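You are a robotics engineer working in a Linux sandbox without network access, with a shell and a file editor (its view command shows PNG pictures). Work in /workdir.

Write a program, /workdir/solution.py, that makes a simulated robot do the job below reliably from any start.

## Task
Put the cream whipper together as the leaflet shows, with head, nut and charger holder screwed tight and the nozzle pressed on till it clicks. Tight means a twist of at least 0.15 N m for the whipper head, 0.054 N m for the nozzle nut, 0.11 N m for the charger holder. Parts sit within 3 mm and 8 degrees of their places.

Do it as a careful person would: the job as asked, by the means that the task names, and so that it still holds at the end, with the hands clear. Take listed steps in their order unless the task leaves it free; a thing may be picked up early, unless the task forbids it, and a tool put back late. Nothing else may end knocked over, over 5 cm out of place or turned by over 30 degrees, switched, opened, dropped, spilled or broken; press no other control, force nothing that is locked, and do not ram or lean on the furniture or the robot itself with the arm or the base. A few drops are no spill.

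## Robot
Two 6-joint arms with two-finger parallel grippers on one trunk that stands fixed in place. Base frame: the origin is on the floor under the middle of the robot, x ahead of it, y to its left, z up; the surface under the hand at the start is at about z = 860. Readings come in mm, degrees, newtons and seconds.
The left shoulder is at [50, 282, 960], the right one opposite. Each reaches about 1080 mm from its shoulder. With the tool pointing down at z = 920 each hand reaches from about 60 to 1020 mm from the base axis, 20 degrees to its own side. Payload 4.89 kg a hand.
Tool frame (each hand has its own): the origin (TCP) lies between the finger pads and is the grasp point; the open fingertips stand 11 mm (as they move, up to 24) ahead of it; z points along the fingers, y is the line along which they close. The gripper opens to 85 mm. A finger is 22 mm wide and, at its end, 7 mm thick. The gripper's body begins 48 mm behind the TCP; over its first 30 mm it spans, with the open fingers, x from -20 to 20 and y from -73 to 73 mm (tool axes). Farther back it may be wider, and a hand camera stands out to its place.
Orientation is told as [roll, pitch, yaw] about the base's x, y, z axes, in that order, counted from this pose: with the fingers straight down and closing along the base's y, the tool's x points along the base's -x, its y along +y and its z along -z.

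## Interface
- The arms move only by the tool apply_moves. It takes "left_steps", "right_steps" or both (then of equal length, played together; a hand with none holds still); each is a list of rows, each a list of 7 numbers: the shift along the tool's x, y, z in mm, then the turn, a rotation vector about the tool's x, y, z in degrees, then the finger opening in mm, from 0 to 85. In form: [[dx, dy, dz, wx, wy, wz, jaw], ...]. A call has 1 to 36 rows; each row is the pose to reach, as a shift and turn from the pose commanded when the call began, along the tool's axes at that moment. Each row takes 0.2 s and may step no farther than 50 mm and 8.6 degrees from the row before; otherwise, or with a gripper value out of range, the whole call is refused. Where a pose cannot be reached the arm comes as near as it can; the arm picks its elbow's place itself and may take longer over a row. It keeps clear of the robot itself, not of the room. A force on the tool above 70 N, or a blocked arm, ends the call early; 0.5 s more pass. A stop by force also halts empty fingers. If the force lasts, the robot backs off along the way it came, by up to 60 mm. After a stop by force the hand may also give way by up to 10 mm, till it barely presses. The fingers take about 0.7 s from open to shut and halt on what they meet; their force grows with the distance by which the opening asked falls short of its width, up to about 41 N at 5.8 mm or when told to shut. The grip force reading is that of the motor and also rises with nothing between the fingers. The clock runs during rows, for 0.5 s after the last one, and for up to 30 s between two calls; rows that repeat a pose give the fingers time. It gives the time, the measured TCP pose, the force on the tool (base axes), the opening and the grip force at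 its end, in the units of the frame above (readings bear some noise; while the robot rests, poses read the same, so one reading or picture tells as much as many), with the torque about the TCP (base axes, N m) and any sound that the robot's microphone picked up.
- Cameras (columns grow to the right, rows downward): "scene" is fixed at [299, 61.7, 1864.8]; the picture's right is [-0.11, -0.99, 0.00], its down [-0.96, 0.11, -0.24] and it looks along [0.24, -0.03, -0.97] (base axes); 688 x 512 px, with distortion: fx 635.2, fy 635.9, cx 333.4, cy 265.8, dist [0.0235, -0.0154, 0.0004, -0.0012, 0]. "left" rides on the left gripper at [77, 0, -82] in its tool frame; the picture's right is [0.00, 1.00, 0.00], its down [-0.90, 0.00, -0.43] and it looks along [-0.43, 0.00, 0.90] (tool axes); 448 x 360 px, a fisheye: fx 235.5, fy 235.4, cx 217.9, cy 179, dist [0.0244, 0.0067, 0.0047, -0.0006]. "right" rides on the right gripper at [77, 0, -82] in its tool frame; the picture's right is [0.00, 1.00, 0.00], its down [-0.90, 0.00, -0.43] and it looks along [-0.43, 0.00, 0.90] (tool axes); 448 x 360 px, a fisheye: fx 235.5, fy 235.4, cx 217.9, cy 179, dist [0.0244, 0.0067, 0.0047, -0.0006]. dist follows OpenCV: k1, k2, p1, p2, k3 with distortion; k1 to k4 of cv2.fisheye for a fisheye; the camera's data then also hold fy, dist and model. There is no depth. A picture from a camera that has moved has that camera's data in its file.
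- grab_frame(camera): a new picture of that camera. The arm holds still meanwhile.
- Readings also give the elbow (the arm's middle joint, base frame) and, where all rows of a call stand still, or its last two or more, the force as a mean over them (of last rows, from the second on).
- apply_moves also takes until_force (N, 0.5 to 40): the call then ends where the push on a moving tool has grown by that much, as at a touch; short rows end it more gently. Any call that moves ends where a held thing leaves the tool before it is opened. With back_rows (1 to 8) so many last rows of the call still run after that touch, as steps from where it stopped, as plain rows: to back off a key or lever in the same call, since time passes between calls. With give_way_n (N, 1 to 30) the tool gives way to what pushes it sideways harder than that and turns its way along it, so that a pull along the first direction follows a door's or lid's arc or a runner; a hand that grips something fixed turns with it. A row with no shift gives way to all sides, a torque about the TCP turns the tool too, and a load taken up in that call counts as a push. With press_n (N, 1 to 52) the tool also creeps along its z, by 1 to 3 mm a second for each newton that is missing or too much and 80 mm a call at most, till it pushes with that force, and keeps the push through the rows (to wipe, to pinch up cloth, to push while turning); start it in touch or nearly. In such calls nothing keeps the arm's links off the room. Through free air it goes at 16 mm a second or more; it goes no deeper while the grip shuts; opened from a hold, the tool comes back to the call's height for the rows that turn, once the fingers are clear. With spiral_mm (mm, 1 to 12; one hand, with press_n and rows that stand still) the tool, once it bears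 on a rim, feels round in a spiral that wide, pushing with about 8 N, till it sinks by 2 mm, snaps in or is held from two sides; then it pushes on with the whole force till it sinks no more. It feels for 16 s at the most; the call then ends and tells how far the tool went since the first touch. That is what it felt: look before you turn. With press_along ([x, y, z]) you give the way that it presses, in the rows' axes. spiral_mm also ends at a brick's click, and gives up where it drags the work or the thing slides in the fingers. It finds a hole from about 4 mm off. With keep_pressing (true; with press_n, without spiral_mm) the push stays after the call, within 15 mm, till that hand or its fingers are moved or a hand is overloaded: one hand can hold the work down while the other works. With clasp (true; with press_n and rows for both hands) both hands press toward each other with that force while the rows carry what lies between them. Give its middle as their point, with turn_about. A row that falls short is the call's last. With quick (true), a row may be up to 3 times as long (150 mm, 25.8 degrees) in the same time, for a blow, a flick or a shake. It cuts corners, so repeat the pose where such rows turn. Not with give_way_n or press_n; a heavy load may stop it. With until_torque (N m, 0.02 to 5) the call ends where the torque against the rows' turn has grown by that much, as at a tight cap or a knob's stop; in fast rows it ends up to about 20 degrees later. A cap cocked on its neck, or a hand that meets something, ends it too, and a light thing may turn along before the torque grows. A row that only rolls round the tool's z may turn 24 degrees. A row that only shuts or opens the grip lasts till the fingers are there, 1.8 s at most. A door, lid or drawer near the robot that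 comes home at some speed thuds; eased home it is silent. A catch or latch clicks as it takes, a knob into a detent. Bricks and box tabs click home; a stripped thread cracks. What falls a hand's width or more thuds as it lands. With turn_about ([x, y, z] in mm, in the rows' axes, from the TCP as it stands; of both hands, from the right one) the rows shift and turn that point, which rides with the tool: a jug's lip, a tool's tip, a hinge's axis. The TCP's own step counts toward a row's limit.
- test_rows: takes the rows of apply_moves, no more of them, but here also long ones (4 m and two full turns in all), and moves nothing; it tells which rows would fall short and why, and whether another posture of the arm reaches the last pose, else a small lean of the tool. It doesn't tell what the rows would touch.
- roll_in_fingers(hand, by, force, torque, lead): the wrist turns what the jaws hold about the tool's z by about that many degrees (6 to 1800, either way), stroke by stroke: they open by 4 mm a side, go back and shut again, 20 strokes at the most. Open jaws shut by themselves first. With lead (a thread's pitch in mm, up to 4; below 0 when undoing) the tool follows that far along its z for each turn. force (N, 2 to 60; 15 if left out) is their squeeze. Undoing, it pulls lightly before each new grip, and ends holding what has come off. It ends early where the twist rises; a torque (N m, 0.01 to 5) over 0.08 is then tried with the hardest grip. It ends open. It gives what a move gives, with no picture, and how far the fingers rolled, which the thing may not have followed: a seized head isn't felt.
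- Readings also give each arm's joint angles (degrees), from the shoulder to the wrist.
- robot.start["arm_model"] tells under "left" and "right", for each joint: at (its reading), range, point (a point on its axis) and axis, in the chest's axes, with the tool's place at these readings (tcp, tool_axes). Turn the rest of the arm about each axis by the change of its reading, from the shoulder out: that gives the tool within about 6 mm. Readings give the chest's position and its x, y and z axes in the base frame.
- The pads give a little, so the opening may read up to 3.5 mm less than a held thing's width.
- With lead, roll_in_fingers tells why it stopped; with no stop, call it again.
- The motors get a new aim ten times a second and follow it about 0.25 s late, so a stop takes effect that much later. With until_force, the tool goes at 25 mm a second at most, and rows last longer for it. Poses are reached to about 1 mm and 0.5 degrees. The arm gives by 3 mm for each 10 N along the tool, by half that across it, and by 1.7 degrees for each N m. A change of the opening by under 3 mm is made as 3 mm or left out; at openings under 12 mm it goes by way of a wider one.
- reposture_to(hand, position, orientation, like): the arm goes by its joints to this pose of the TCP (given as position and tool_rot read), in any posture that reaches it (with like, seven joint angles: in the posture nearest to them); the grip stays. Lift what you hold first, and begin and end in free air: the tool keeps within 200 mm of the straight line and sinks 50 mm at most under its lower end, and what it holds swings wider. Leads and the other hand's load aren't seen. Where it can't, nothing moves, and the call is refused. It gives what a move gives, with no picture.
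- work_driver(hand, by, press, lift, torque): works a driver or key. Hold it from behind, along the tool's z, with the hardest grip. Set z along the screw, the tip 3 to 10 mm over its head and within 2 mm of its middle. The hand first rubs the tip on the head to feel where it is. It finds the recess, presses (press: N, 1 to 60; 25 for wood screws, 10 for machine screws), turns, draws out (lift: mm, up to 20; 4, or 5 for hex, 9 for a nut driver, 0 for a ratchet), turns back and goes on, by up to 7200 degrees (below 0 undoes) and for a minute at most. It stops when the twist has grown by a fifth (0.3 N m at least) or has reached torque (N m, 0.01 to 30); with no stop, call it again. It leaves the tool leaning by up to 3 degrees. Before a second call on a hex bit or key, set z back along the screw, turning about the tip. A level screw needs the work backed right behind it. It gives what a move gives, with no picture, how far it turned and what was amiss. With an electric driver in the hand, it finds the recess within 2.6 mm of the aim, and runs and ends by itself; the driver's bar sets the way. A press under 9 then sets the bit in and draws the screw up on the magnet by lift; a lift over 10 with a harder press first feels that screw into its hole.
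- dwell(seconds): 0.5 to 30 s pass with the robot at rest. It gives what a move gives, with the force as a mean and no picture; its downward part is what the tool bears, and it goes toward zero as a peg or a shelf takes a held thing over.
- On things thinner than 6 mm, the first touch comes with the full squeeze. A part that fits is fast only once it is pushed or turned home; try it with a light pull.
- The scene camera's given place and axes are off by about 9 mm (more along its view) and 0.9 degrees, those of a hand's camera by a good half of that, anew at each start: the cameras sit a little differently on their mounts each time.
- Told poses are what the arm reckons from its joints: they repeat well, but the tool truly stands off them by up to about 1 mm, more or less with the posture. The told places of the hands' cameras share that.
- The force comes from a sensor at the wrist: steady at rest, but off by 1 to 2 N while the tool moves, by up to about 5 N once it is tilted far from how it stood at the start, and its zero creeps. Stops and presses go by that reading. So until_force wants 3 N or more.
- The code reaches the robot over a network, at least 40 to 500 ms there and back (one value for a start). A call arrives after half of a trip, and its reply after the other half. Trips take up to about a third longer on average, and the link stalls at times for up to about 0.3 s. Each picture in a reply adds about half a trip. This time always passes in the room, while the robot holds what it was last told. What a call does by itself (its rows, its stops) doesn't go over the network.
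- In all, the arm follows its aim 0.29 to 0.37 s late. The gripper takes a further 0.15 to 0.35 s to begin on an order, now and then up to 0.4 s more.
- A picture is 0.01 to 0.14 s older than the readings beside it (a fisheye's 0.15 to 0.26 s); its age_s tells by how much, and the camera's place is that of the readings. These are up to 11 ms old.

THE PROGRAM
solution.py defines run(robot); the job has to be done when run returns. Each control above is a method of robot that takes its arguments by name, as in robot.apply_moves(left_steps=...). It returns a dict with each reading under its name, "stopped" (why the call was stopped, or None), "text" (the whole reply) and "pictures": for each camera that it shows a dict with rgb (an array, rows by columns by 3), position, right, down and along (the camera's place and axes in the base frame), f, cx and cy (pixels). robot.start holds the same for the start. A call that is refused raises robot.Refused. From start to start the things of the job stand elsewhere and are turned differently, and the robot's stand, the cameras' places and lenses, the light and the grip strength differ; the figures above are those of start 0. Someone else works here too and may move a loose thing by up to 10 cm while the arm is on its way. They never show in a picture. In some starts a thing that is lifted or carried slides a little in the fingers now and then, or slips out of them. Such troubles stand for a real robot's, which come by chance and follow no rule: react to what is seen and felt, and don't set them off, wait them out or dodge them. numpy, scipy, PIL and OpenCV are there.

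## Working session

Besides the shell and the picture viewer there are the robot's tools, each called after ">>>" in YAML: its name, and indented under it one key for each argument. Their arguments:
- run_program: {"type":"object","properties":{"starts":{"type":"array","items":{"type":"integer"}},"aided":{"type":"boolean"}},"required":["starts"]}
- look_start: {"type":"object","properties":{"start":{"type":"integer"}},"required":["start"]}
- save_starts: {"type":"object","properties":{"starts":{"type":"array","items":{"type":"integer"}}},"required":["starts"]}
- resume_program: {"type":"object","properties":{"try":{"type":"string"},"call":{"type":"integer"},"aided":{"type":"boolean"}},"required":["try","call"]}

Start 0 reads:
clock: 0.0
left_position: [499.9, 253.9, 1241.3]
left_tool_rot: [0.0, 0.0, 0.0]
left_ft_force: [0.0, 0.0, 0.0]
left_ft_torque: [0.0, 0.0, 0.0]
left_grip_width: 85.1
left_grasp_force: 0.0
left_joint angles: [4.1, -3.9, 0.0, 79.2, 75.4, 90.0, 4.2]
left_elbow: [31.0, 415.1, 1384.0]
right_position: [508.5, -235.6, 1222.2]
right_tool_rot: [0.0, 0.0, 0.0]
right_ft_force: [0.0, 0.0, 0.0]
right_ft_torque: [0.0, 0.0, 0.0]
right_grip_width: 85.1
right_grasp_force: 0.0
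right_joint angles: [6.3, -2.4, 0.0, 80.6, 78.2, 90.0, 6.3]
right_elbow: [41.9, -414.9, 1384.9]
chest position: [-0.1, -0.0, 960.0]
chest axes: [[1.0, -0.0001, 0.0], [0.0001, 1.0, 0.0], [0.0, 0.0, 1.0]]
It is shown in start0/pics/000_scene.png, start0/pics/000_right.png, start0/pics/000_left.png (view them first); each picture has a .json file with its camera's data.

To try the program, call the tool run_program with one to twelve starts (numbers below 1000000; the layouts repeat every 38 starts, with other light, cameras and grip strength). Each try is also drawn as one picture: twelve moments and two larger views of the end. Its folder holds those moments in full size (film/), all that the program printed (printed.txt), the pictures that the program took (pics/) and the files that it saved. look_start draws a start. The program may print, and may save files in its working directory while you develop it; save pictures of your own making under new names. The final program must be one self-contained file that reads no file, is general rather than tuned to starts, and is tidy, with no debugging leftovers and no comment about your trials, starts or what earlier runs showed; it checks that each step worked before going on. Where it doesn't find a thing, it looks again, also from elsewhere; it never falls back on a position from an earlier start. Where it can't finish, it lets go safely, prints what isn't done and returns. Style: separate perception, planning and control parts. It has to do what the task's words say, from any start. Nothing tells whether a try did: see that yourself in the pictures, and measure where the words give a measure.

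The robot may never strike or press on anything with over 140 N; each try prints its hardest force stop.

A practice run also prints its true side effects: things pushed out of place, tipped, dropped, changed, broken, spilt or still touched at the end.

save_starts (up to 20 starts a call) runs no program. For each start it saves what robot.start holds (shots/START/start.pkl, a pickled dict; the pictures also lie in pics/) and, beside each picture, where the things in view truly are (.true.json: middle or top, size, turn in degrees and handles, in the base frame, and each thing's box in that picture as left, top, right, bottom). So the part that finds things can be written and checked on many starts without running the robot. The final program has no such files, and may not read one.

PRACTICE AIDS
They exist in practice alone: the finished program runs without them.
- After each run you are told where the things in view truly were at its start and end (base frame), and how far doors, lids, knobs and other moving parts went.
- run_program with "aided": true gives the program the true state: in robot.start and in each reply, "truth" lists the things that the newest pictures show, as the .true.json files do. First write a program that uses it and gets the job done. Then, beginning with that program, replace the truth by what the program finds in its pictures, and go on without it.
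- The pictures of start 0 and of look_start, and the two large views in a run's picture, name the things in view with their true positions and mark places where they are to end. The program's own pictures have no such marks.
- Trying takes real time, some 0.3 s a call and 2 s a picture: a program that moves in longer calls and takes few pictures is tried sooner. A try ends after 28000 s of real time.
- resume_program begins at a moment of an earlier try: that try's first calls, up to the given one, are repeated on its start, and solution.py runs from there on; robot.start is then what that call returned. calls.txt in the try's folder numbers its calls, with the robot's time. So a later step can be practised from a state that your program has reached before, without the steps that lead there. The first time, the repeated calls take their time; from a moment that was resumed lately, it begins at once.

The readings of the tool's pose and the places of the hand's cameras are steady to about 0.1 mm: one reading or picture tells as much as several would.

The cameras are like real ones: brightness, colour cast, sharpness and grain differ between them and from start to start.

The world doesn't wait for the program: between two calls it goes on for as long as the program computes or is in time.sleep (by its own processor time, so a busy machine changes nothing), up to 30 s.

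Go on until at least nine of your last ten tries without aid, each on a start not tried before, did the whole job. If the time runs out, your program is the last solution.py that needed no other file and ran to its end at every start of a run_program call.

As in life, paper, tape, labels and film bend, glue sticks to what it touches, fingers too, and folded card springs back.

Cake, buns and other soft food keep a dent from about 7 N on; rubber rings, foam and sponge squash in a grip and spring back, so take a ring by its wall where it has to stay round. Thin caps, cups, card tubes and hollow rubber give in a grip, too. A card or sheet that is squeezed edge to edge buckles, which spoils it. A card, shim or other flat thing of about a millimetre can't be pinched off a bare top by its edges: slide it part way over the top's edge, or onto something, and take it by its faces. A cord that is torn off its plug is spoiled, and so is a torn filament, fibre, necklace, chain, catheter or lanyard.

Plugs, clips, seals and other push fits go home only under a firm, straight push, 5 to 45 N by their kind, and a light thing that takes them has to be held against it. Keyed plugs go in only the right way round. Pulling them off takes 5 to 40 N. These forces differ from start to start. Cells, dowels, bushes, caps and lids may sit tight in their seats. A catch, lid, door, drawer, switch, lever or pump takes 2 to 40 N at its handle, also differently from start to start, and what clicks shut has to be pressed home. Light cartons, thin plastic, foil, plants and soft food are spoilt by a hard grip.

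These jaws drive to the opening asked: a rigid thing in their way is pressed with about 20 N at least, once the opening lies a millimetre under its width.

```bash
cd /workdir && ls -laR . | head -50 && cat start0/pics/*.json && nproc && free -g && python3 -c "import cv2, numpy, scipy; print(cv2.__version__, numpy.__version__, scipy.__version__)"; python3 --version; pip list 2>/dev/null
```

```text
.:
total 16
drwxr-xr-x  4 agent agent 4096 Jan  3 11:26 .
drwxr-xr-x 22 root  root  4096 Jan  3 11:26 ..
drwxr-xr-x  2 agent agent 4096 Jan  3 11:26 pics
drwxr-xr-x  3 agent agent 4096 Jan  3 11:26 start0

./pics:
total 8
drwxr-xr-x 2 agent agent 4096 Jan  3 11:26 .
drwxr-xr-x 4 agent agent 4096 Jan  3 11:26 ..

./start0:
total 12
drwxr-xr-x 3 agent agent 4096 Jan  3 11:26 .
drwxr-xr-x 4 agent agent 4096 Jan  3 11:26 ..
drwxr-xr-x 2 agent agent 4096 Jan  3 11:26 pics

./start0/pics:
total 1048
drwxr-xr-x 2 agent agent   4096 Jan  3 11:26 .
drwxr-xr-x 3 agent agent   4096 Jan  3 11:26 ..
-rw-r--r-- 1 agent agent    268 Jan  1  1970 000_left.json
-rw-r--r-- 1 agent agent 272656 Jan  1  1970 000_left.png
-rw-r--r-- 1 agent agent    269 Jan  1  1970 000_right.json
-rw-r--r-- 1 agent agent 244377 Jan  1  1970 000_right.png
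-rw-r--r-- 1 agent agent    271 Jan  1  1970 000_scene.json
-rw-r--r-- 1 agent agent 528705 Jan  1  1970 000_scene.png
{"position": [423.3, 253.1, 1321.9], "right": [0.0006, 1.0, 0.001], "down": [0.9032, -0.0009, 0.4294], "along": [0.4294, 0.0006, -0.9032], "f": 235.5, "cx": 217.9, "cy": 179.0, "fy": 235.4, "dist": [0.0244, 0.0067, 0.0047, -0.0006], "model": "fisheye", "age_s": 0.258}{"position": [432.7, -236.2, 1303.5], "right": [0.0009, 1.0, 0.0002], "down": [0.9033, -0.0009, 0.429], "along": [0.429, -0.0002, -0.9033], "f": 235.5, "cx": 217.9, "cy": 179.0, "fy": 235.4, "dist": [0.0244, 0.0067, 0.0047, -0.0006], "model": "fisheye", "age_s": 0.243}{"position": [299.0, 61.7, 1864.8], "right": [-0.1133, -0.9936, 0.0], "down": [-0.9648, 0.11, -0.239], "along": [0.2375, -0.0271, -0.971], "f": 635.2, "cx": 333.4, "cy": 265.8, "fy": 635.9, "dist": [0.0235, -0.0154, 0.0004, -0.0012, 0], "model": "radial", "age_s": 0.105}2
               total        used        free      shared  buff/cache   available
Mem:               3           0           3           0           0           3
Swap:              0           0           0
4.12.0 2.3.5 1.16.1
Python 3.13.15
```

View /workdir/start0/pics/000_scene.png

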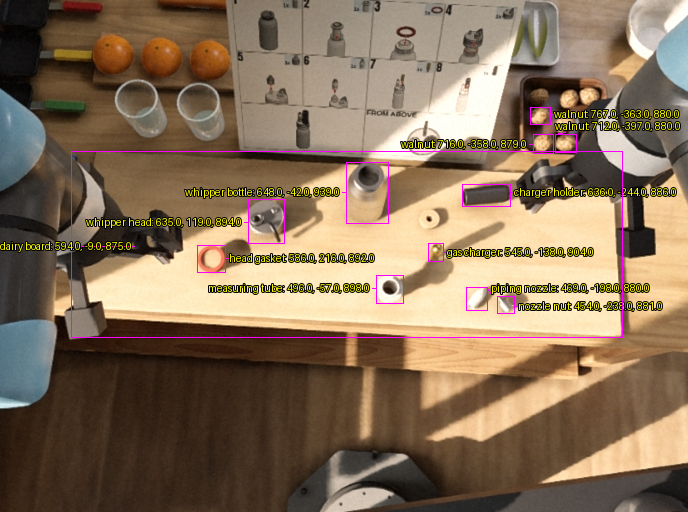

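View /workdir/start0/pics/000_right.png

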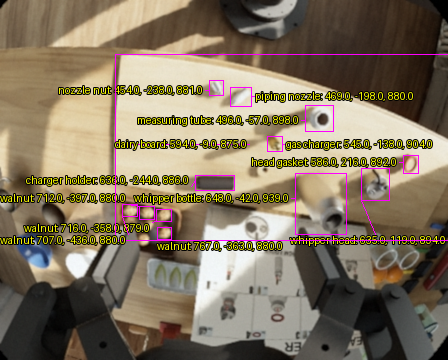

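View /workdir/start0/pics/000_left.png

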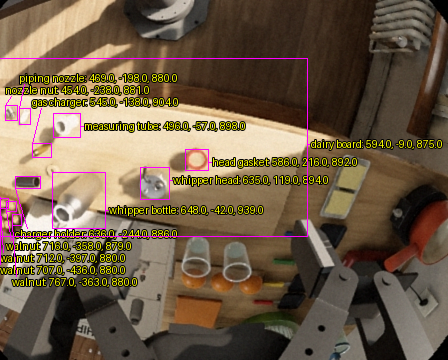

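>>> save_starts:
  starts: [0,1,2,3,4,5,6,7,8,9,10,11,12,13,14,15,16,17,18,19]

```text
shots/0: start.pkl, pics/000_scene.true.json, pics/000_right.true.json, pics/000_left.true.json
shots/1: start.pkl, pics/000_scene.true.json, pics/000_right.true.json, pics/000_left.true.json
shots/2: start.pkl, pics/000_scene.true.json, pics/000_right.true.json, pics/000_left.true.json
shots/3: start.pkl, pics/000_scene.true.json, pics/000_right.true.json, pics/000_left.true.json
shots/4: start.pkl, pics/000_scene.true.json, pics/000_right.true.json, pics/000_left.true.json
shots/5: start.pkl, pics/000_scene.true.json, pics/000_right.true.json, pics/000_left.true.json
shots/6: start.pkl, pics/000_scene.true.json, pics/000_right.true.json, pics/000_left.true.json
shots/7: start.pkl, pics/000_scene.true.json, pics/000_right.true.json, pics/000_left.true.json
shots/8: start.pkl, pics/000_scene.true.json, pics/000_right.true.json, pics/000_left.true.json
shots/9: start.pkl, pics/000_scene.true.json, pics/000_right.true.json, pics/000_left.true.json
shots/10: start.pkl, pics/000_scene.true.json, pics/000_right.true.json, pics/000_left.true.json
shots/11: start.pkl, pics/000_scene.true.json, pics/000_right.true.json, pics/000_left.true.json
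shots/12: start.pkl, pics/000_scene.true.json, pics/000_right.true.json, pics/000_left.true.json
shots/13: start.pkl, pics/000_scene.true.json, pics/000_right.true.json, pics/000_left.true.json
shots/14: start.pkl, pics/000_scene.true.json, pics/000_right.true.json, pics/000_left.true.json
shots/15: start.pkl, pics/000_scene.true.json, pics/000_right.true.json, pics/000_left.true.json
shots/16: start.pkl, pics/000_scene.true.json, pics/000_right.true.json, pics/000_left.true.json
shots/17: start.pkl, pics/000_scene.true.json, pics/000_right.true.json, pics/000_left.true.json
shots/18: start.pkl, pics/000_scene.true.json, pics/000_right.true.json, pics/000_left.true.json
shots/19: start.pkl, pics/000_scene.true.json, pics/000_right.true.json, pics/000_left.true.json
```

>>> look_start:
  start: 1

```text
clock: 0.0
left_position: [520.8, 207.0, 1200.0]
left_tool_rot: [0.0, 0.1, 0.0]
left_ft_force: [0.0, 0.0, 0.0]
left_ft_torque: [0.0, 0.0, 0.0]
left_grip_width: 85.2
left_grasp_force: 0.0
left_joint angles: [9.5, 0.3, 0.0, 81.3, 81.5, 90.0, 9.5]
left_elbow: [61.0, 413.0, 1385.1]
right_position: [436.4, -186.6, 1265.9]
right_tool_rot: [0.0, 0.0, 0.0]
right_ft_force: [0.0, 0.0, 0.0]
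right_ft_torque: [0.0, 0.0, 0.0]
right_grip_width: 85.2
right_grasp_force: 0.0
right_joint angles: [14.2, -6.6, 0.0, 77.9, 71.2, 90.0, 14.2]
right_elbow: [11.1, -424.9, 1382.1]
chest position: [-0.1, 0.2, 959.8]
chest axes: [[1.0, 0.0, 0.0], [0.0, 1.0, 0.0], [0.0, 0.0, 1.0]]
pictures: runs/002_start1/pics/000_scene.png, runs/002_start1/pics/000_right.png, runs/002_start1/pics/000_left.png
```

```bash
cd /workdir && ls -R shots/0 runs; cat shots/0/pics/000_scene.true.json; echo; python3 -c "
import pickle, pprint
s=pickle.load(open('shots/0/start.pkl','rb'))
for k,v in s.items():
    if k=='pictures':
        for c,p in v.items(): print(c,{a:(b.shape if hasattr(b,'shape') and b.ndim>1 else b) for a,b in p.items()})
    else: print(k, ':', v)
"
```

```text
runs:
002_start1

runs/002_start1:
pics

runs/002_start1/pics:
000_left.json
000_left.png
000_right.json
000_right.png
000_scene.json
000_scene.png

shots/0:
pics
start.pkl

shots/0/pics:
000_left.json
000_left.png
000_left.true.json
000_right.json
000_right.png
000_right.true.json
000_scene.json
000_scene.png
000_scene.true.json
{"time_s": 0.0, "things": [{"name": "whipper bottle", "centre": [648.0, -42.0, 939.0], "size": [62.0, 62.0, 135.0], "yaw": -42.0, "tilt": 0, "foot_top_z": [872.0, 1007.0], "box": [346, 162, 388, 223]}, {"name": "measuring tube", "centre": [496.0, -57.0, 898.0], "size": [43.0, 43.0, 52.0], "yaw": -6.0, "tilt": 0, "foot_top_z": [872.0, 924.0], "box": [376, 275, 403, 303]}, {"name": "head gasket", "centre": [586.0, 216.0, 892.0], "size": [44.0, 44.0, 4.0], "yaw": -101.0, "tilt": 0, "foot_top_z": [890.0, 894.0], "box": [197, 245, 225, 272]}, {"name": "gas charger", "centre": [545.0, -138.0, 904.0], "size": [18.0, 17.0, 65.0], "yaw": -82.0, "tilt": 0, "foot_top_z": [872.0, 937.0], "box": [428, 243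, 443, 261]}, {"name": "whipper head", "centre": [635.0, 119.0, 894.0], "size": [58.0, 74.0, 44.0], "yaw": 113.0, "tilt": 0, "foot_top_z": [872.0, 916.0], "box": [248, 199, 284, 243]}, {"name": "nozzle nut", "centre": [454.0, -238.0, 881.0], "size": [19.0, 19.0, 25.0], "yaw": 27.0, "tilt": 90, "foot_top_z": [872.0, 891.0], "box": [497, 296, 514, 313]}, {"name": "piping nozzle", "centre": [469.0, -198.0, 880.0], "size": [16.0, 16.0, 38.0], "yaw": 129.0, "tilt": 90, "foot_top_z": [872.0, 888.0], "box": [466, 287, 487, 310]}, {"name": "charger holder", "centre": [636.0, -244.0, 886.0], "size": [29.0, 29.0, 75.0], "yaw": -3.0, "tilt": 90, "foot_top_z": [872.0, 901.0], "box": [462, 184, 510, 206]}, {"name": "walnut", "centre": [716.0, -358.0, 879.0], "size": [37.0, 29.0, 30.0], "yaw": 132.0, "tilt": 38, "foot_top_z": [857.0, 900.0], "box": [533, 134, 553, 153]}, {"name": "walnut", "centre": [712.0, -397.0, 880.0], "size": [37.0, 28.0, 29.0], "yaw": 86.0, "tilt": 22, "foot_top_z": [857.0, 902.0], "box": [555, 134, 576, 152]}, {"name": "dairy board", "centre": [594.0, -9.0, 875.0], "size": [880.0, 270.0, 30.0], "yaw": -101.0, "tilt": 0, "foot_top_z": [860.0, 890.0], "box": [71, 151, 622, 337]}, {"name": "walnut", "centre": [707.0, -436.0, 880.0], "size": [37.0, 28.0, 28.0], "yaw": 101.0, "tilt": 9, "foot_top_z": [863.0, 897.0]}, {"name": "walnut", "centre": [767.0, -363.0, 880.0], "size": [37.0, 28.0, 30.0], "yaw": 111.0, "tilt": 17, "foot_top_z": [860.0, 901.0], "box": [530, 107, 550, 124]}]}
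stopped : None
text : clock: 0.0
left_position: [499.9, 253.9, 1241.3]
left_tool_rot: [0.0, 0.0, 0.0]
left_ft_force: [0.0, 0.0, 0.0]
left_ft_torque: [0.0, 0.0, 0.0]
left_grip_width: 85.1
left_grasp_force: 0.0
left_joint angles: [4.1, -3.9, 0.0, 79.2, 75.4, 90.0, 4.2]
left_elbow: [31.0, 415.1, 1384.0]
right_position: [508.5, -235.6, 1222.2]
right_tool_rot: [0.0, 0.0, 0.0]
right_ft_force: [0.0, 0.0, 0.0]
right_ft_torque: [0.0, 0.0, 0.0]
right_grip_width: 85.1
right_grasp_force: 0.0
right_joint angles: [6.3, -2.4, 0.0, 80.6, 78.2, 90.0, 6.3]
right_elbow: [41.9, -414.9, 1384.9]
chest position: [-0.1, -0.0, 960.0]
chest axes: [[1.0, -0.0001, 0.0], [0.0001, 1.0, 0.0], [0.0, 0.0, 1.0]]
clock : 0.0
left_position : [499.9, 253.9, 1241.3]
left_tool_rot : [0.0, 0.0, 0.0]
left_ft_force : [0.0, 0.0, 0.0]
left_ft_torque : [0.0, 0.0, 0.0]
left_grip_width : 85.1
left_grasp_force : 0.0
left_joint angles : [4.1, -3.9, 0.0, 79.2, 75.4, 90.0, 4.2]
left_elbow : [31.0, 415.1, 1384.0]
right_position : [508.5, -235.6, 1222.2]
right_tool_rot : [0.0, 0.0, 0.0]
right_ft_force : [0.0, 0.0, 0.0]
right_ft_torque : [0.0, 0.0, 0.0]
right_grip_width : 85.1
right_grasp_force : 0.0
right_joint angles : [6.3, -2.4, 0.0, 80.6, 78.2, 90.0, 6.3]
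right_elbow : [41.9, -414.9, 1384.9]
chest position : [-0.1, -0.0, 960.0]
chest axes : [[1.0, -0.0001, 0.0], [0.0001, 1.0, 0.0], [0.0, 0.0, 1.0]]
scene {'position': array([ 299. ,   61.7, 1864.8]), 'right': array([-0.1133, -0.9936,  0.    ]), 'down': array([-0.9648,  0.11  , -0.239 ]), 'along': array([ 0.2375, -0.0271, -0.971 ]), 'f': 635.2, 'cx': 333.4, 'cy': 265.8, 'fy': 635.9, 'dist': array([ 0.0235, -0.0154,  0.0004, -0.0012,  0.    ]), 'model': 'radial', 'age_s': 0.105, 'rgb': (512, 688, 3)}
right {'position': array([ 432.7, -236.2, 1303.5]), 'right': array([9.e-04, 1.e+00, 2.e-04]), 'down': array([ 9.033e-01, -9.000e-04,  4.290e-01]), 'along': array([ 4.290e-01, -2.000e-04, -9.033e-01]), 'f': 235.5, 'cx': 217.9, 'cy': 179.0, 'fy': 235.4, 'dist': array([ 0.0244,  0.0067,  0.0047, -0.0006]), 'model': 'fisheye', 'age_s': 0.243, 'rgb': (360, 448, 3)}
left {'position': array([ 423.3,  253.1, 1321.9]), 'right': array([6.e-04, 1.e+00, 1.e-03]), 'down': array([ 9.032e-01, -9.000e-04,  4.294e-01]), 'along': array([ 4.294e-01,  6.000e-04, -9.032e-01]), 'f': 235.5, 'cx': 217.9, 'cy': 179.0, 'fy': 235.4, 'dist': array([ 0.0244,  0.0067,  0.0047, -0.0006]), 'model': 'fisheye', 'age_s': 0.258, 'rgb': (360, 448, 3)}
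arm_model : {'left': {'at': [4.14, -3.85, 0.0, 79.21, 75.36, 90.03, 4.16], 'range': [[-170.0, 170.0], [-95.0, 112.0], [0.0, 0.0], [2.0, 164.0], [-66.0, 273.0], [-170.0, 170.0], [-175.0, 175.0]], 'point': [[60.0, 420.0, 0.0], [50.0, 282.4, 0.0], [50.0, 282.4, 0.0], [31.0, 415.1, 424.0], [409.3, 387.7, 523.1], [400.1, 261.1, 523.1], [499.9, 253.9, 423.1]], 'axis': [[0.0, 0.0, -1.0], [0.0721, 0.9974, 0.0], [0.0, 0.0, 0.0], [0.0721, 0.9974, 0.0], [-0.0721, -0.9974, 0.0], [0.9974, -0.0721, 0.0], [-0.0001, -0.0005, 1.0]], 'slides': [False, False, False, False, False, False, False], 'tcp': [499.9, 254.0, 281.1], 'tool_axes': [[-1.0, -0.0005, -0.0001], [-0.0005, 1.0, 0.0005], [0.0001, 0.0005, -1.0]]}, 'right': {'at': [6.32, -2.37, 0.0, 80.63, 78.24, 90.0, 6.31], 'range': [[-170.0, 170.0], [-95.0, 112.0], [0.0, 0.0], [2.0, 164.0], [-66.0, 273.0], [-170.0, 170.0], [-175.0, 175.0]], 'point': [[60.0, -420.0, 0.0], [44.8, -282.8, 0.0], [44.8, -282.8, 0.0], [41.8, -415.0, 424.6], [423.2, -372.7, 504.4], [409.3, -246.5, 504.4], [508.6, -235.5, 404.3]], 'axis': [[0.0, 0.0, 1.0], [-0.1101, 0.9939, 0.0], [0.0, 0.0, 0.0], [-0.1101, 0.9939, 0.0], [0.1101, -0.9939, 0.0], [-0.9939, -0.1101, 0.0004], [-0.0004, -0.0001, -1.0]], 'slides': [False, False, False, False, False, False, False], 'tcp': [508.6, -235.5, 262.3], 'tool_axes': [[-1.0, -0.0002, 0.0004], [-0.0002, 1.0, -0.0001], [-0.0004, -0.0001, -1.0]]}}
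```

View /workdir/runs/002_start1/pics/000_scene.png

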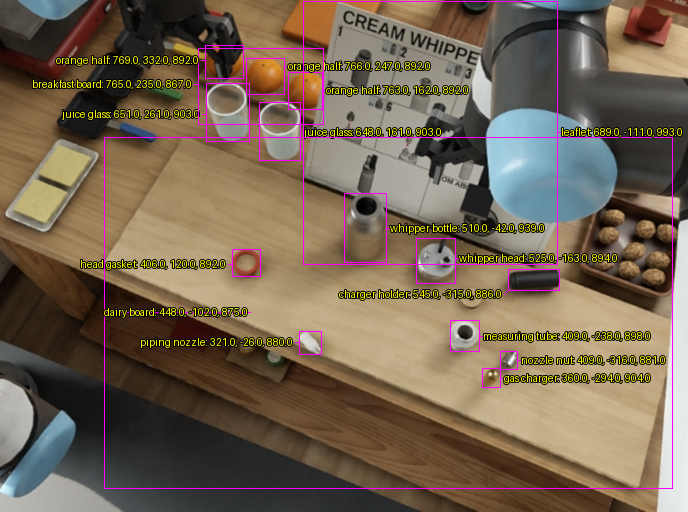

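```bash
cd /workdir && mkdir -p dev && cat > dev/survey.py <<'E'
import json,pickle,glob,sys,numpy as np
from PIL import Image
S=[int(a) for a in sys.argv[1:]]
for s in S:
    st=pickle.load(open(f'shots/{s}/start.pkl','rb'))
    th={}
    for c in ['scene','left','right']:
        for t in json.load(open(f'shots/{s}/pics/000_{c}.true.json'))['things']:
            th.setdefault(t['name'],t)
    p=st['pictures']['scene']
    print('==',s,'cam',p['position'],p['along'],p['f'],p['rgb'].shape,'L',st['left_position'],'R',st['right_position'])
    for n in ['dairy board','leaflet','whipper bottle','whipper head','measuring tube','head gasket','gas charger','charger holder','nozzle nut','piping nozzle']:
        t=th.get(n)
        if t: print('  ',n,t['centre'],t['size'],t['yaw'],t['tilt'],t['foot_top_z'])
        else: print('  ',n,None)
    print('   others',sorted(set(th)-{'dairy board','leaflet','whipper bottle','whipper head','measuring tube','head gasket','gas charger','charger holder','nozzle nut','piping nozzle'}))
E
python3 dev/survey.py 0 1 2 3 4 5 6 7 8 9
```

```text
== 0 cam [ 299.    61.7 1864.8] [ 0.2375 -0.0271 -0.971 ] 635.2 (512, 688, 3) L [499.9, 253.9, 1241.3] R [508.5, -235.6, 1222.2]
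   dairy board [594.0, -9.0, 875.0] [880.0, 270.0, 30.0] -101.0 0 [860.0, 890.0]
   leaflet None
   whipper bottle [648.0, -42.0, 939.0] [62.0, 62.0, 135.0] -42.0 0 [872.0, 1007.0]
   whipper head [635.0, 119.0, 894.0] [58.0, 74.0, 44.0] 113.0 0 [872.0, 916.0]
   measuring tube [496.0, -57.0, 898.0] [43.0, 43.0, 52.0] -6.0 0 [872.0, 924.0]
   head gasket [586.0, 216.0, 892.0] [44.0, 44.0, 4.0] -101.0 0 [890.0, 894.0]
   gas charger [545.0, -138.0, 904.0] [18.0, 17.0, 65.0] -82.0 0 [872.0, 937.0]
   charger holder [636.0, -244.0, 886.0] [29.0, 29.0, 75.0] -3.0 90 [872.0, 901.0]
   nozzle nut [454.0, -238.0, 881.0] [19.0, 19.0, 25.0] 27.0 90 [872.0, 891.0]
   piping nozzle [469.0, -198.0, 880.0] [16.0, 16.0, 38.0] 129.0 90 [872.0, 888.0]
   others ['walnut']
== 1 cam [  44.2 -187.4 1885.6] [ 0.3726  0.1437 -0.9168] 675.3 (512, 688, 3) L [520.8, 207.0, 1200.0] R [436.4, -186.6, 1265.9]
   dairy board [448.0, -102.0, 875.0] [880.0, 270.0, 30.0] -92.0 0 [860.0, 890.0]
   leaflet [689.0, -111.0, 993.0] [420.0, 193.0, 265.0] -92.0 0 [860.0, 1125.0]
   whipper bottle [510.0, -42.0, 939.0] [62.0, 62.0, 135.0] 153.0 0 [872.0, 1007.0]
   whipper head [525.0, -163.0, 894.0] [58.0, 74.0, 44.0] -88.0 0 [872.0, 916.0]
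   measuring tube [409.0, -238.0, 898.0] [43.0, 43.0, 52.0] -52.0 0 [872.0, 924.0]
   head gasket [406.0, 120.0, 892.0] [44.0, 44.0, 4.0] -92.0 0 [890.0, 894.0]
   gas charger [360.0, -294.0, 904.0] [18.0, 17.0, 65.0] 168.0 0 [872.0, 937.0]
   charger holder [545.0, -315.0, 886.0] [29.0, 29.0, 75.0] 40.0 90 [872.0, 901.0]
   nozzle nut [409.0, -316.0, 881.0] [19.0, 19.0, 25.0] -16.0 90 [872.0, 891.0]
   piping nozzle [321.0, -26.0, 880.0] [16.0, 16.0, 38.0] 61.0 90 [872.0, 888.0]
   others ['breakfast board', 'juice glass', 'orange half']
== 2 cam [ 193.7  325.6 1840.7] [ 0.2521 -0.281  -0.926 ] 628.4 (512, 688, 3) L [600.4, 395.9, 1179.9] R [387.3, -21.7, 1264.3]
   dairy board None
   leaflet None
   whipper bottle [502.0, 137.0, 939.0] [62.0, 62.0, 135.0] 143.0 0 [872.0, 1007.0]
   whipper head [642.0, 315.0, 894.0] [58.0, 74.0, 44.0] -83.0 0 [872.0, 916.0]
   measuring tube [633.0, 89.0, 898.0] [43.0, 43.0, 52.0] -180.0 0 [872.0, 924.0]
   head gasket [499.0, 309.0, 892.0] [44.0, 44.0, 4.0] -89.0 0 [890.0, 894.0]
   gas charger [572.0, 275.0, 904.0] [18.0, 17.0, 65.0] 81.0 0 [872.0, 937.0]
   charger holder [435.0, 14.0, 886.0] [29.0, 29.0, 75.0] -86.0 89 [866.0, 906.0]
   nozzle nut [642.0, 22.0, 881.0] [19.0, 19.0, 25.0] 162.0 90 [868.0, 893.0]
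   piping nozzle [423.0, -178.0, 880.0] [16.0, 16.0, 38.0] 80.0 90 [870.0, 890.0]
   others ['breakfast board', 'juice glass', 'orange half', 'raclette cheese slice', 'raclette pan']
== 3 cam [ 143.3 -151.9 1886. ] [ 0.3416  0.168  -0.9247] 701.6 (512, 688, 3) L [484.0, 282.4, 1209.7] R [526.5, -191.8, 1200.9]
   dairy board [501.0, -39.0, 875.0] [880.0, 270.0, 30.0] -100.0 0 [860.0, 890.0]
   leaflet [739.0, -82.0, 993.0] [420.0, 193.0, 265.0] -100.0 0 [860.0, 1125.0]
   whipper bottle [535.0, 13.0, 939.0] [62.0, 62.0, 135.0] -157.0 0 [872.0, 1007.0]
   whipper head [594.0, 225.0, 894.0] [58.0, 74.0, 44.0] 10.0 0 [872.0, 916.0]
   measuring tube [414.0, 48.0, 898.0] [43.0, 43.0, 52.0] -131.0 0 [872.0, 924.0]
   head gasket [492.0, 187.0, 892.0] [44.0, 44.0, 4.0] -100.0 0 [890.0, 894.0]
   gas charger [535.0, -227.0, 904.0] [18.0, 17.0, 65.0] -178.0 0 [872.0, 937.0]
   charger holder [554.0, -320.0, 886.0] [29.0, 29.0, 75.0] 177.0 90 [872.0, 901.0]
   nozzle nut [404.0, -117.0, 881.0] [19.0, 19.0, 25.0] -143.0 90 [872.0, 891.0]
   piping nozzle [471.0, -177.0, 880.0] [16.0, 16.0, 38.0] 63.0 90 [872.0, 888.0]
   others ['juice glass', 'walnut']
== 4 cam [  89.5  264.3 2177.8] [ 0.2851 -0.0842 -0.9548] 701.6 (512, 688, 3) L [396.1, 461.0, 1271.2] R [472.8, 35.2, 1181.1]
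   dairy board [519.0, 144.0, 875.0] [880.0, 270.0, 30.0] -82.0 0 [860.0, 890.0]
   leaflet [758.0, 179.0, 993.0] [420.0, 193.0, 265.0] -82.0 0 [860.0, 1125.0]
   whipper bottle [581.0, 209.0, 939.0] [62.0, 62.0, 135.0] 98.0 0 [872.0, 1007.0]
   whipper head [518.0, 381.0, 894.0] [58.0, 74.0, 44.0] 49.0 0 [872.0, 916.0]
   measuring tube [414.0, 261.0, 898.0] [43.0, 43.0, 52.0] 26.0 0 [872.0, 924.0]
   head gasket [438.0, 355.0, 892.0] [44.0, 44.0, 4.0] -82.0 0 [890.0, 894.0]
   gas charger [359.0, 273.0, 892.0] [18.0, 17.0, 65.0] -53.0 0 [860.0, 925.0]
   charger holder [486.0, -124.0, 886.0] [29.0, 29.0, 75.0] 71.0 90 [872.0, 901.0]
   nozzle nut [426.0, 38.0, 881.0] [19.0, 19.0, 25.0] 83.0 90 [872.0, 891.0]
   piping nozzle [471.0, 18.0, 880.0] [16.0, 16.0, 38.0] 50.0 90 [872.0, 888.0]
   others ['walnut']
== 5 cam [ 124.3 -165.2 1871.8] [ 0.3028  0.1143 -0.9462] 678.9 (512, 688, 3) L [528.4, 187.3, 1177.0] R [461.6, -318.0, 1213.6]
   dairy board None
   leaflet None
   whipper bottle [447.0, -64.0, 939.0] [62.0, 62.0, 135.0] -29.0 0 [872.0, 1007.0]
   whipper head [468.0, 93.0, 894.0] [58.0, 74.0, 44.0] -75.0 0 [872.0, 916.0]
   measuring tube [309.0, -28.0, 898.0] [43.0, 43.0, 52.0] 9.0 0 [872.0, 924.0]
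   head gasket [385.0, 122.0, 892.0] [44.0, 44.0, 4.0] -93.0 0 [890.0, 894.0]
   gas charger [385.0, -259.0, 904.0] [18.0, 17.0, 65.0] -42.0 0 [872.0, 937.0]
   charger holder [501.0, -169.0, 886.0] [29.0, 29.0, 75.0] 60.0 90 [872.0, 901.0]
   nozzle nut [303.0, -77.0, 881.0] [19.0, 19.0, 25.0] -179.0 90 [872.0, 891.0]
   piping nozzle [471.0, -366.0, 880.0] [16.0, 16.0, 38.0] 33.0 90 [872.0, 888.0]
   others ['breakfast board', 'juice glass', 'orange half', 'walnut']
== 6 cam [ 318.8   88.3 1897.8] [ 0.2022  0.0505 -0.978 ] 694.5 (512, 688, 3) L [533.6, 347.8, 1201.5] R [380.1, -77.7, 1228.4]
   dairy board [586.0, 109.0, 875.0] [880.0, 270.0, 30.0] -89.0 0 [860.0, 890.0]
   leaflet None
   whipper bottle [528.0, 40.0, 939.0] [62.0, 62.0, 135.0] -59.0 0 [872.0, 1007.0]
   whipper head [661.0, 364.0, 894.0] [58.0, 74.0, 44.0] -138.0 0 [872.0, 916.0]
   measuring tube [465.0, 127.0, 898.0] [43.0, 43.0, 52.0] 95.0 0 [872.0, 924.0]
   head gasket [531.0, 328.0, 892.0] [44.0, 44.0, 4.0] -89.0 0 [890.0, 894.0]
   gas charger [664.0, 43.0, 904.0] [18.0, 17.0, 65.0] 38.0 0 [872.0, 937.0]
   charger holder [681.0, -129.0, 886.0] [29.0, 29.0, 75.0] -171.0 90 [872.0, 901.0]
   nozzle nut [481.0, -124.0, 881.0] [19.0, 19.0, 25.0] -2.0 90 [872.0, 891.0]
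   piping nozzle [610.0, 2.0, 880.0] [16.0, 16.0, 38.0] 37.0 90 [872.0, 888.0]
   others ['juice glass']
== 7 cam [ 203.   303.3 1844.4] [ 0.2364 -0.2948 -0.9259] 635.9 (512, 688, 3) L [537.7, 407.4, 1188.0] R [460.8, -112.6, 1172.1]
   dairy board [531.0, 36.0, 875.0] [880.0, 270.0, 30.0] -90.0 0 [860.0, 890.0]
   leaflet [773.0, 36.0, 993.0] [420.0, 193.0, 265.0] -90.0 0 [860.0, 1125.0]
   whipper bottle [525.0, 98.0, 939.0] [62.0, 62.0, 135.0] 41.0 0 [872.0, 1007.0]
   whipper head [614.0, 257.0, 894.0] [58.0, 74.0, 44.0] -179.0 0 [872.0, 916.0]
   measuring tube [405.0, 176.0, 898.0] [43.0, 43.0, 52.0] 61.0 0 [872.0, 924.0]
   head gasket [481.0, 256.0, 892.0] [44.0, 44.0, 4.0] -90.0 0 [890.0, 894.0]
   gas charger [433.0, -108.0, 904.0] [18.0, 17.0, 65.0] 8.0 0 [872.0, 937.0]
   charger holder [409.0, -50.0, 886.0] [29.0, 29.0, 75.0] -150.0 90 [872.0, 901.0]
   nozzle nut [528.0, -104.0, 881.0] [19.0, 19.0, 25.0] -47.0 90 [872.0, 891.0]
   piping nozzle [455.0, -234.0, 880.0] [16.0, 16.0, 38.0] 54.0 90 [872.0, 888.0]
   others ['cheese plate', 'juice glass', 'raclette cheese slice', 'raclette pan']
== 8 cam [ 167.4  134.4 1833.6] [ 0.3073 -0.0538 -0.9501] 649.3 (512, 688, 3) L [473.6, 301.3, 1235.8] R [467.6, -76.1, 1193.8]
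   dairy board [536.0, 113.0, 875.0] [880.0, 270.0, 30.0] -85.0 0 [860.0, 890.0]
   leaflet [776.0, 134.0, 993.0] [420.0, 193.0, 265.0] -85.0 0 [860.0, 1125.0]
   whipper bottle [524.0, 65.0, 939.0] [62.0, 62.0, 135.0] -148.0 0 [872.0, 1007.0]
   whipper head [418.0, 139.0, 894.0] [58.0, 74.0, 44.0] -9.0 0 [872.0, 916.0]
   measuring tube [614.0, 176.0, 898.0] [43.0, 43.0, 52.0] 36.0 0 [872.0, 924.0]
   head gasket [466.0, 327.0, 892.0] [44.0, 44.0, 4.0] -85.0 0 [890.0, 894.0]
   gas charger [570.0, -130.0, 904.0] [18.0, 17.0, 65.0] -33.0 0 [872.0, 937.0]
   charger holder [514.0, -46.0, 886.0] [29.0, 29.0, 75.0] 127.0 90 [872.0, 901.0]
   nozzle nut [431.0, -164.0, 881.0] [19.0, 19.0, 25.0] -48.0 90 [872.0, 891.0]
   piping nozzle [459.0, -97.0, 880.0] [16.0, 16.0, 38.0] 21.0 90 [872.0, 888.0]
   others ['juice glass', 'walnut']
== 9 cam [ 352.9   -9.9 1839.9] [ 0.251   0.1718 -0.9526] 701.6 (512, 688, 3) L [483.2, 284.0, 1199.7] R [382.9, -63.6, 1255.9]
   dairy board [607.0, 65.0, 875.0] [880.0, 270.0, 30.0] -94.0 0 [860.0, 890.0]
   leaflet None
   whipper bottle [565.0, 118.0, 939.0] [62.0, 62.0, 135.0] 84.0 0 [872.0, 1007.0]
   whipper head [685.0, 126.0, 894.0] [58.0, 74.0, 44.0] 121.0 0 [872.0, 916.0]
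   measuring tube [596.0, 193.0, 898.0] [43.0, 43.0, 52.0] -109.0 0 [872.0, 924.0]
   head gasket [573.0, 288.0, 892.0] [44.0, 44.0, 4.0] -94.0 0 [890.0, 894.0]
   gas charger [478.0, 80.0, 904.0] [18.0, 17.0, 65.0] -151.0 0 [872.0, 937.0]
   charger holder [673.0, -69.0, 886.0] [29.0, 29.0, 75.0] 155.0 90 [872.0, 901.0]
   nozzle nut [695.0, -126.0, 881.0] [19.0, 19.0, 25.0] -157.0 90 [872.0, 891.0]
   piping nozzle [594.0, -158.0, 880.0] [16.0, 16.0, 38.0] 15.0 90 [872.0, 888.0]
   others []
```

```bash
cd /workdir && python3 -c "
from PIL import Image
for k in range(2):
    W=Image.new('RGB',(688*3,512*3))
    for i in range(9):
        W.paste(Image.open(f'shots/{k*9+i}/pics/000_scene.png'),(688*(i%3),512*(i//3)))
    W.save(f'dev/m{k}.jpg',quality=90)
"
```

```text
(no output)
```

View /workdir/dev/m0.jpg

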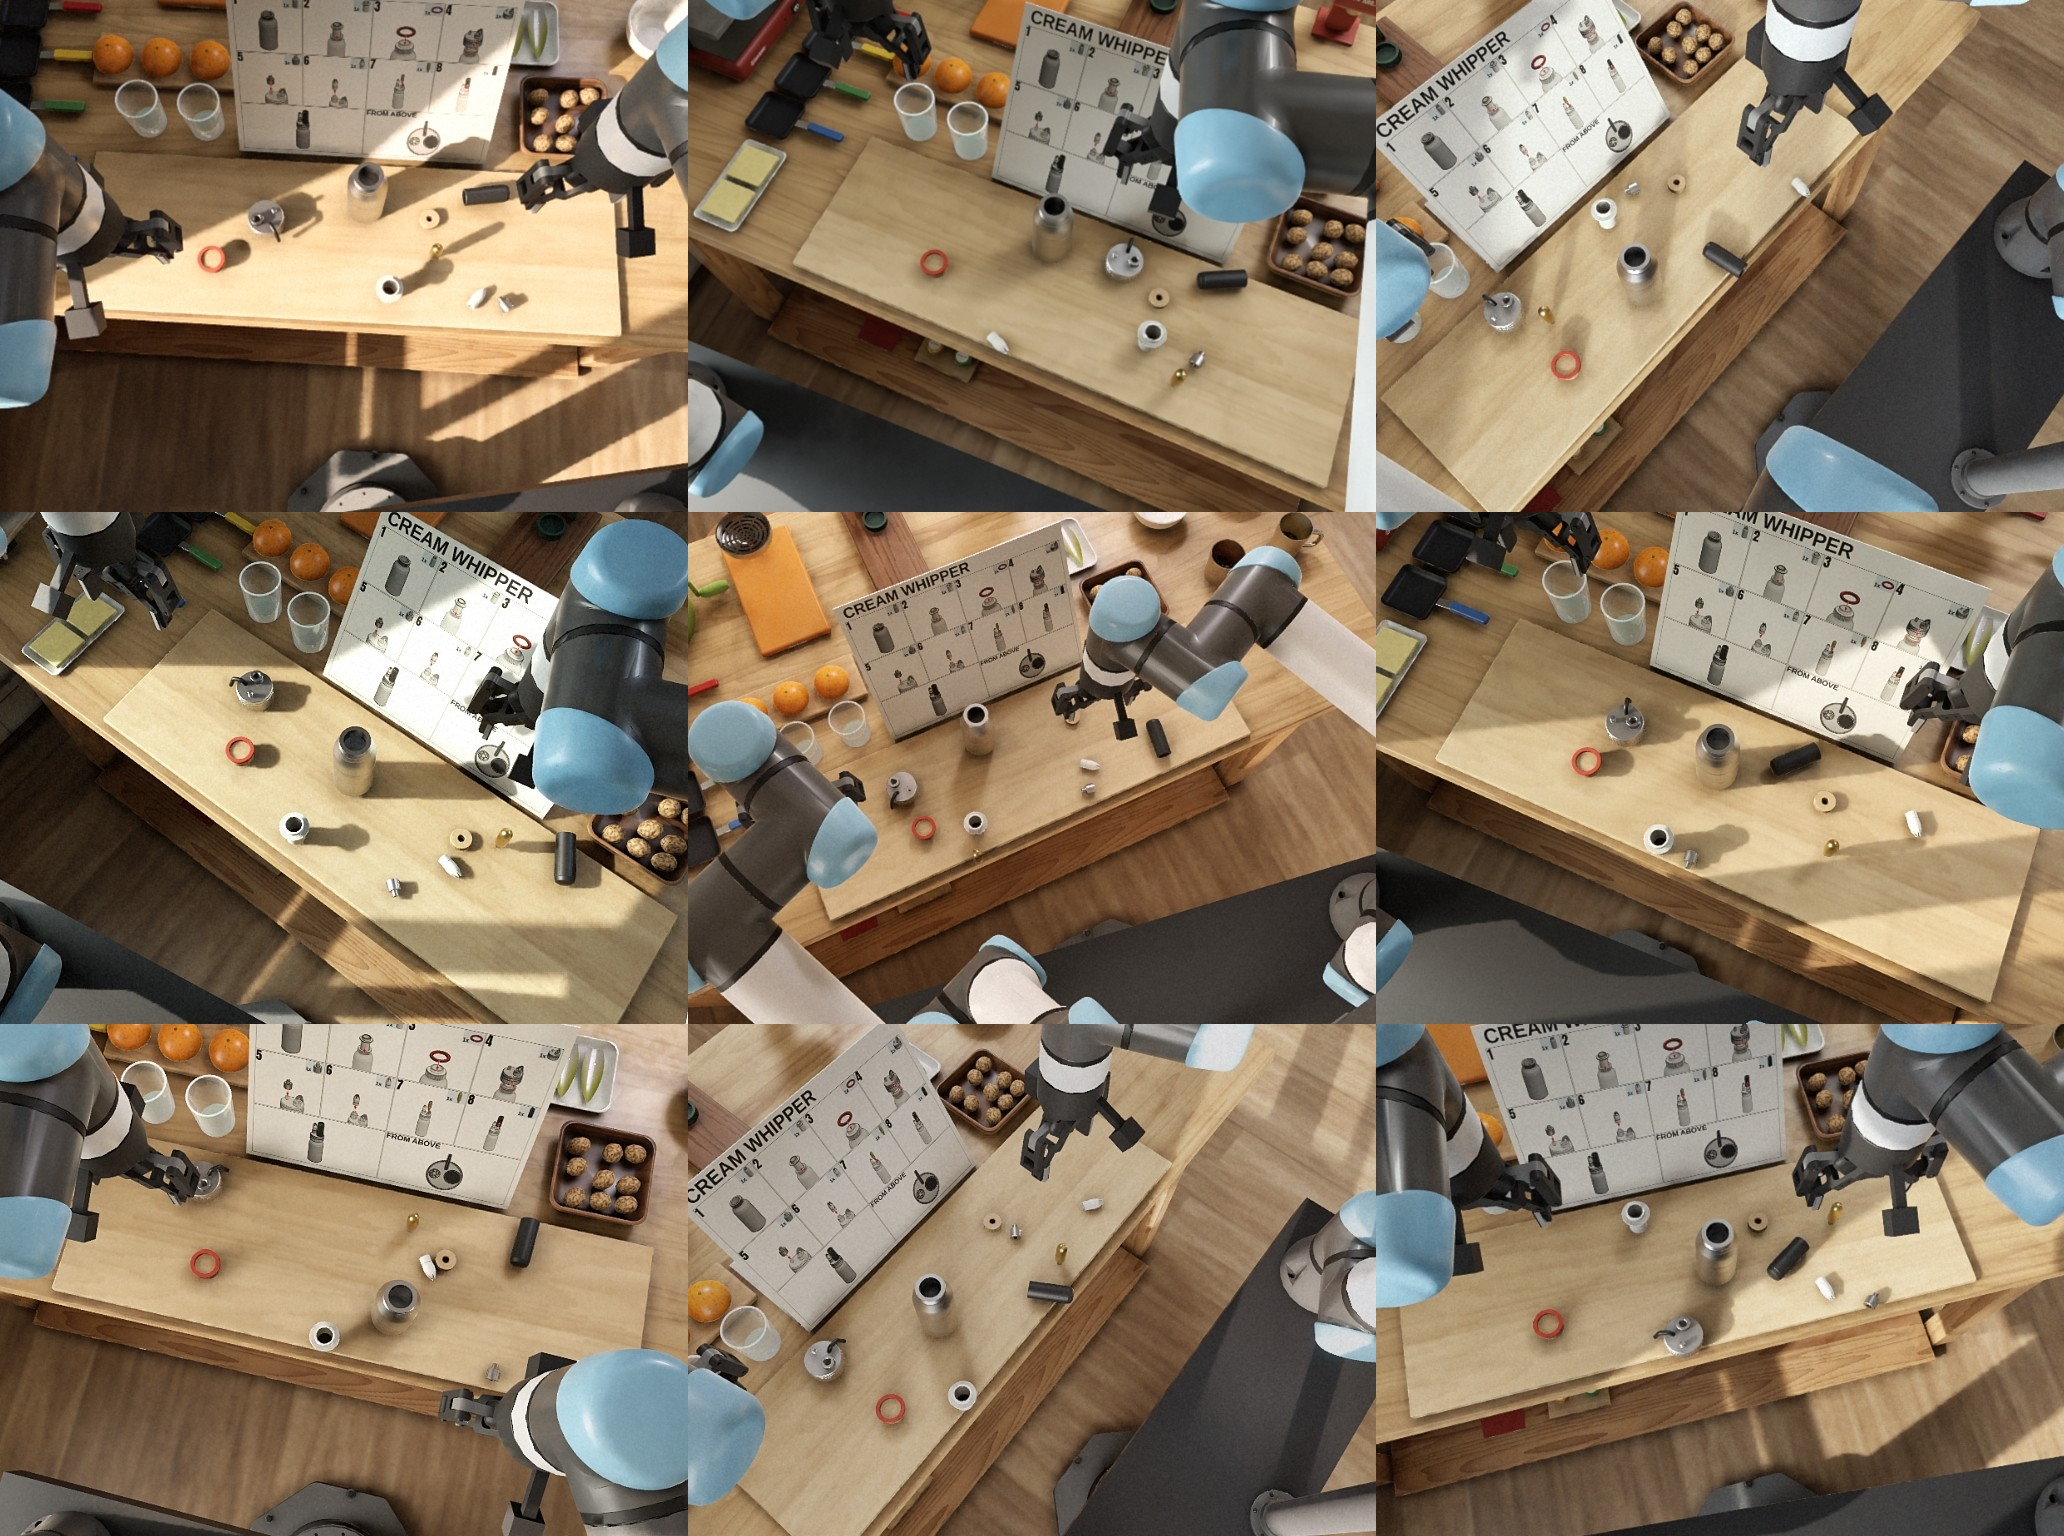

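```bash
cd /workdir && cat > dev/lib.py <<'E'
import numpy as np, cv2, pickle
from scipy.spatial.transform import Rotation as Rot
R0=np.diag([-1.,1,-1])
CAM=np.array([77.,0,-82])
def rpy(r,p,y): return Rot.from_euler('xyz',[r,p,y],degrees=True).as_matrix()@R0
def to_rpy(R): return Rot.from_matrix(R@R0).as_euler('xyz',degrees=True)
def rz(a): return Rot.from_euler('z',a,degrees=True).as_matrix()
def unit(v): v=np.array(v,float); return v/np.linalg.norm(v)
def frame(z,x):
    z=unit(z); x=np.array(x,float); x=unit(x-z*(x@z)); return np.column_stack([x,np.cross(z,x),z])
class Bot:
    def __init__(s,robot):
        s.r=robot; s.last=robot.start; s.jaw={h:min(85,robot.start[h+'_grip_width']) for h in('left','right')}; s.n=0
    def pose(s,h): return np.array(s.last[h+'_position'],float), rpy(*s.last[h+'_tool_rot'])
    def rows(s,h,p,R,jaw=None,step=45,turn=8,n=None):
        p0,Ra=s.pose(h); d=Ra.T@(np.array(p,float)-p0); w=Rot.from_matrix(Ra.T@R).as_rotvec(degrees=True)
        if jaw is not None: s.jaw[h]=jaw
        n=n or int(max(1,np.ceil(np.linalg.norm(d)/step),np.ceil(np.linalg.norm(w)/turn)))
        return [[*map(float,d*k/n),*map(float,w*k/n),float(s.jaw[h])] for k in range(1,n+1)]
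    def move(s,h,p,R=None,jaw=None,step=45,turn=8,**kw):
        if R is None: R=s.pose(h)[1]
        while True:
            rows=s.rows(h,p,R,jaw,step,turn)
            s.last=s.r.apply_moves(**{h+'_steps':rows[:36]},**kw)
            if len(rows)<=36 or s.last['stopped']: break
        q,Q=s.pose(h)
        e=np.linalg.norm(q-p); a=np.degrees(Rot.from_matrix(Q.T@R).magnitude())
        if e>1.5 or a>1 or s.last['stopped']: print('  move',h,'err',np.round(q-p,1),round(a,1),s.last['stopped'])
        return s.last
    def rel(s,h,rows,**kw):
        s.last=s.r.apply_moves(**{h+'_steps':[[float(v) for v in r] for r in rows]},**kw); s.jaw[h]=rows[-1][6]; return s.last
    def grip(s,h,w,n=1):
        return s.rel(h,[[0,0,0,0,0,0,w]]*n)
    def pic(s,c,name=None):
        r=s.r.grab_frame(camera=c); p=r['pictures'][c]
        if name:
            pickle.dump({'pic':p,'truth':r.get('truth'),'read':{k:v for k,v in s.last.items() if k not in('pictures','truth')}},open(name+'.pkl','wb'))
        return p
    def show(s,h,tag=''):
        l=s.last
        print(tag,'t',l['clock'],h,l[h+'_position'],l[h+'_tool_rot'],'F',l[h+'_ft_force'],'T',l[h+'_ft_torque'],'w',l[h+'_grip_width'],l[h+'_grasp_force'],'stop',l['stopped'])
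def cam_pose(target,dirn,dist,xhint):
    """tool pose whose camera looks along dirn at target; xhint: where picture-up points"""
    a=unit(dirn); up=np.array(xhint,float); up=unit(up-a*(up@a))
    C=np.column_stack([np.cross(-up,a),-up,a])
    Ct=np.column_stack([[0,1,0],unit([-.9032,0,-.4293]),unit([-.4293,0,.9032])])
    R=C@Ct.T
    return np.array(target,float)-a*dist-R@CAM,R
E
cat > solution.py <<'E'
import sys; sys.path.insert(0,'/workdir/dev')
from lib import *
def run(robot):
    b=Bot(robot)
    print([k for k in robot.start])
    yaw=-11
    f=rz(yaw)@[1,0,0]; l=rz(yaw)@[0,1,0]
    c=np.array([594,-9,0])+f*242+[0,0,993]
    up=unit(f*185+[0,0,262]); n=np.cross(up,l); n=n if n[2]>0 else -n
    b.move('left',[450,400,1250])
    for i,(u,v) in enumerate([(-150,70),(-50,70),(50,70),(150,70),(150,-20),(50,-20),(-50,-20),(-150,-20),(-100,-90),(100,-90)]):
        p,R=cam_pose(c+l*u+up*v,-n,155 if v>-50 else 200,-up)
        if v<-50: p,R=cam_pose(c+l*u+up*v,-n+[0,0,-.5],200,-up)
        b.move('right',p,R); b.show('right')
        b.pic('right',f'leaf{i}')
    print(b.last['text'])
E
```

```text
(no output)
```

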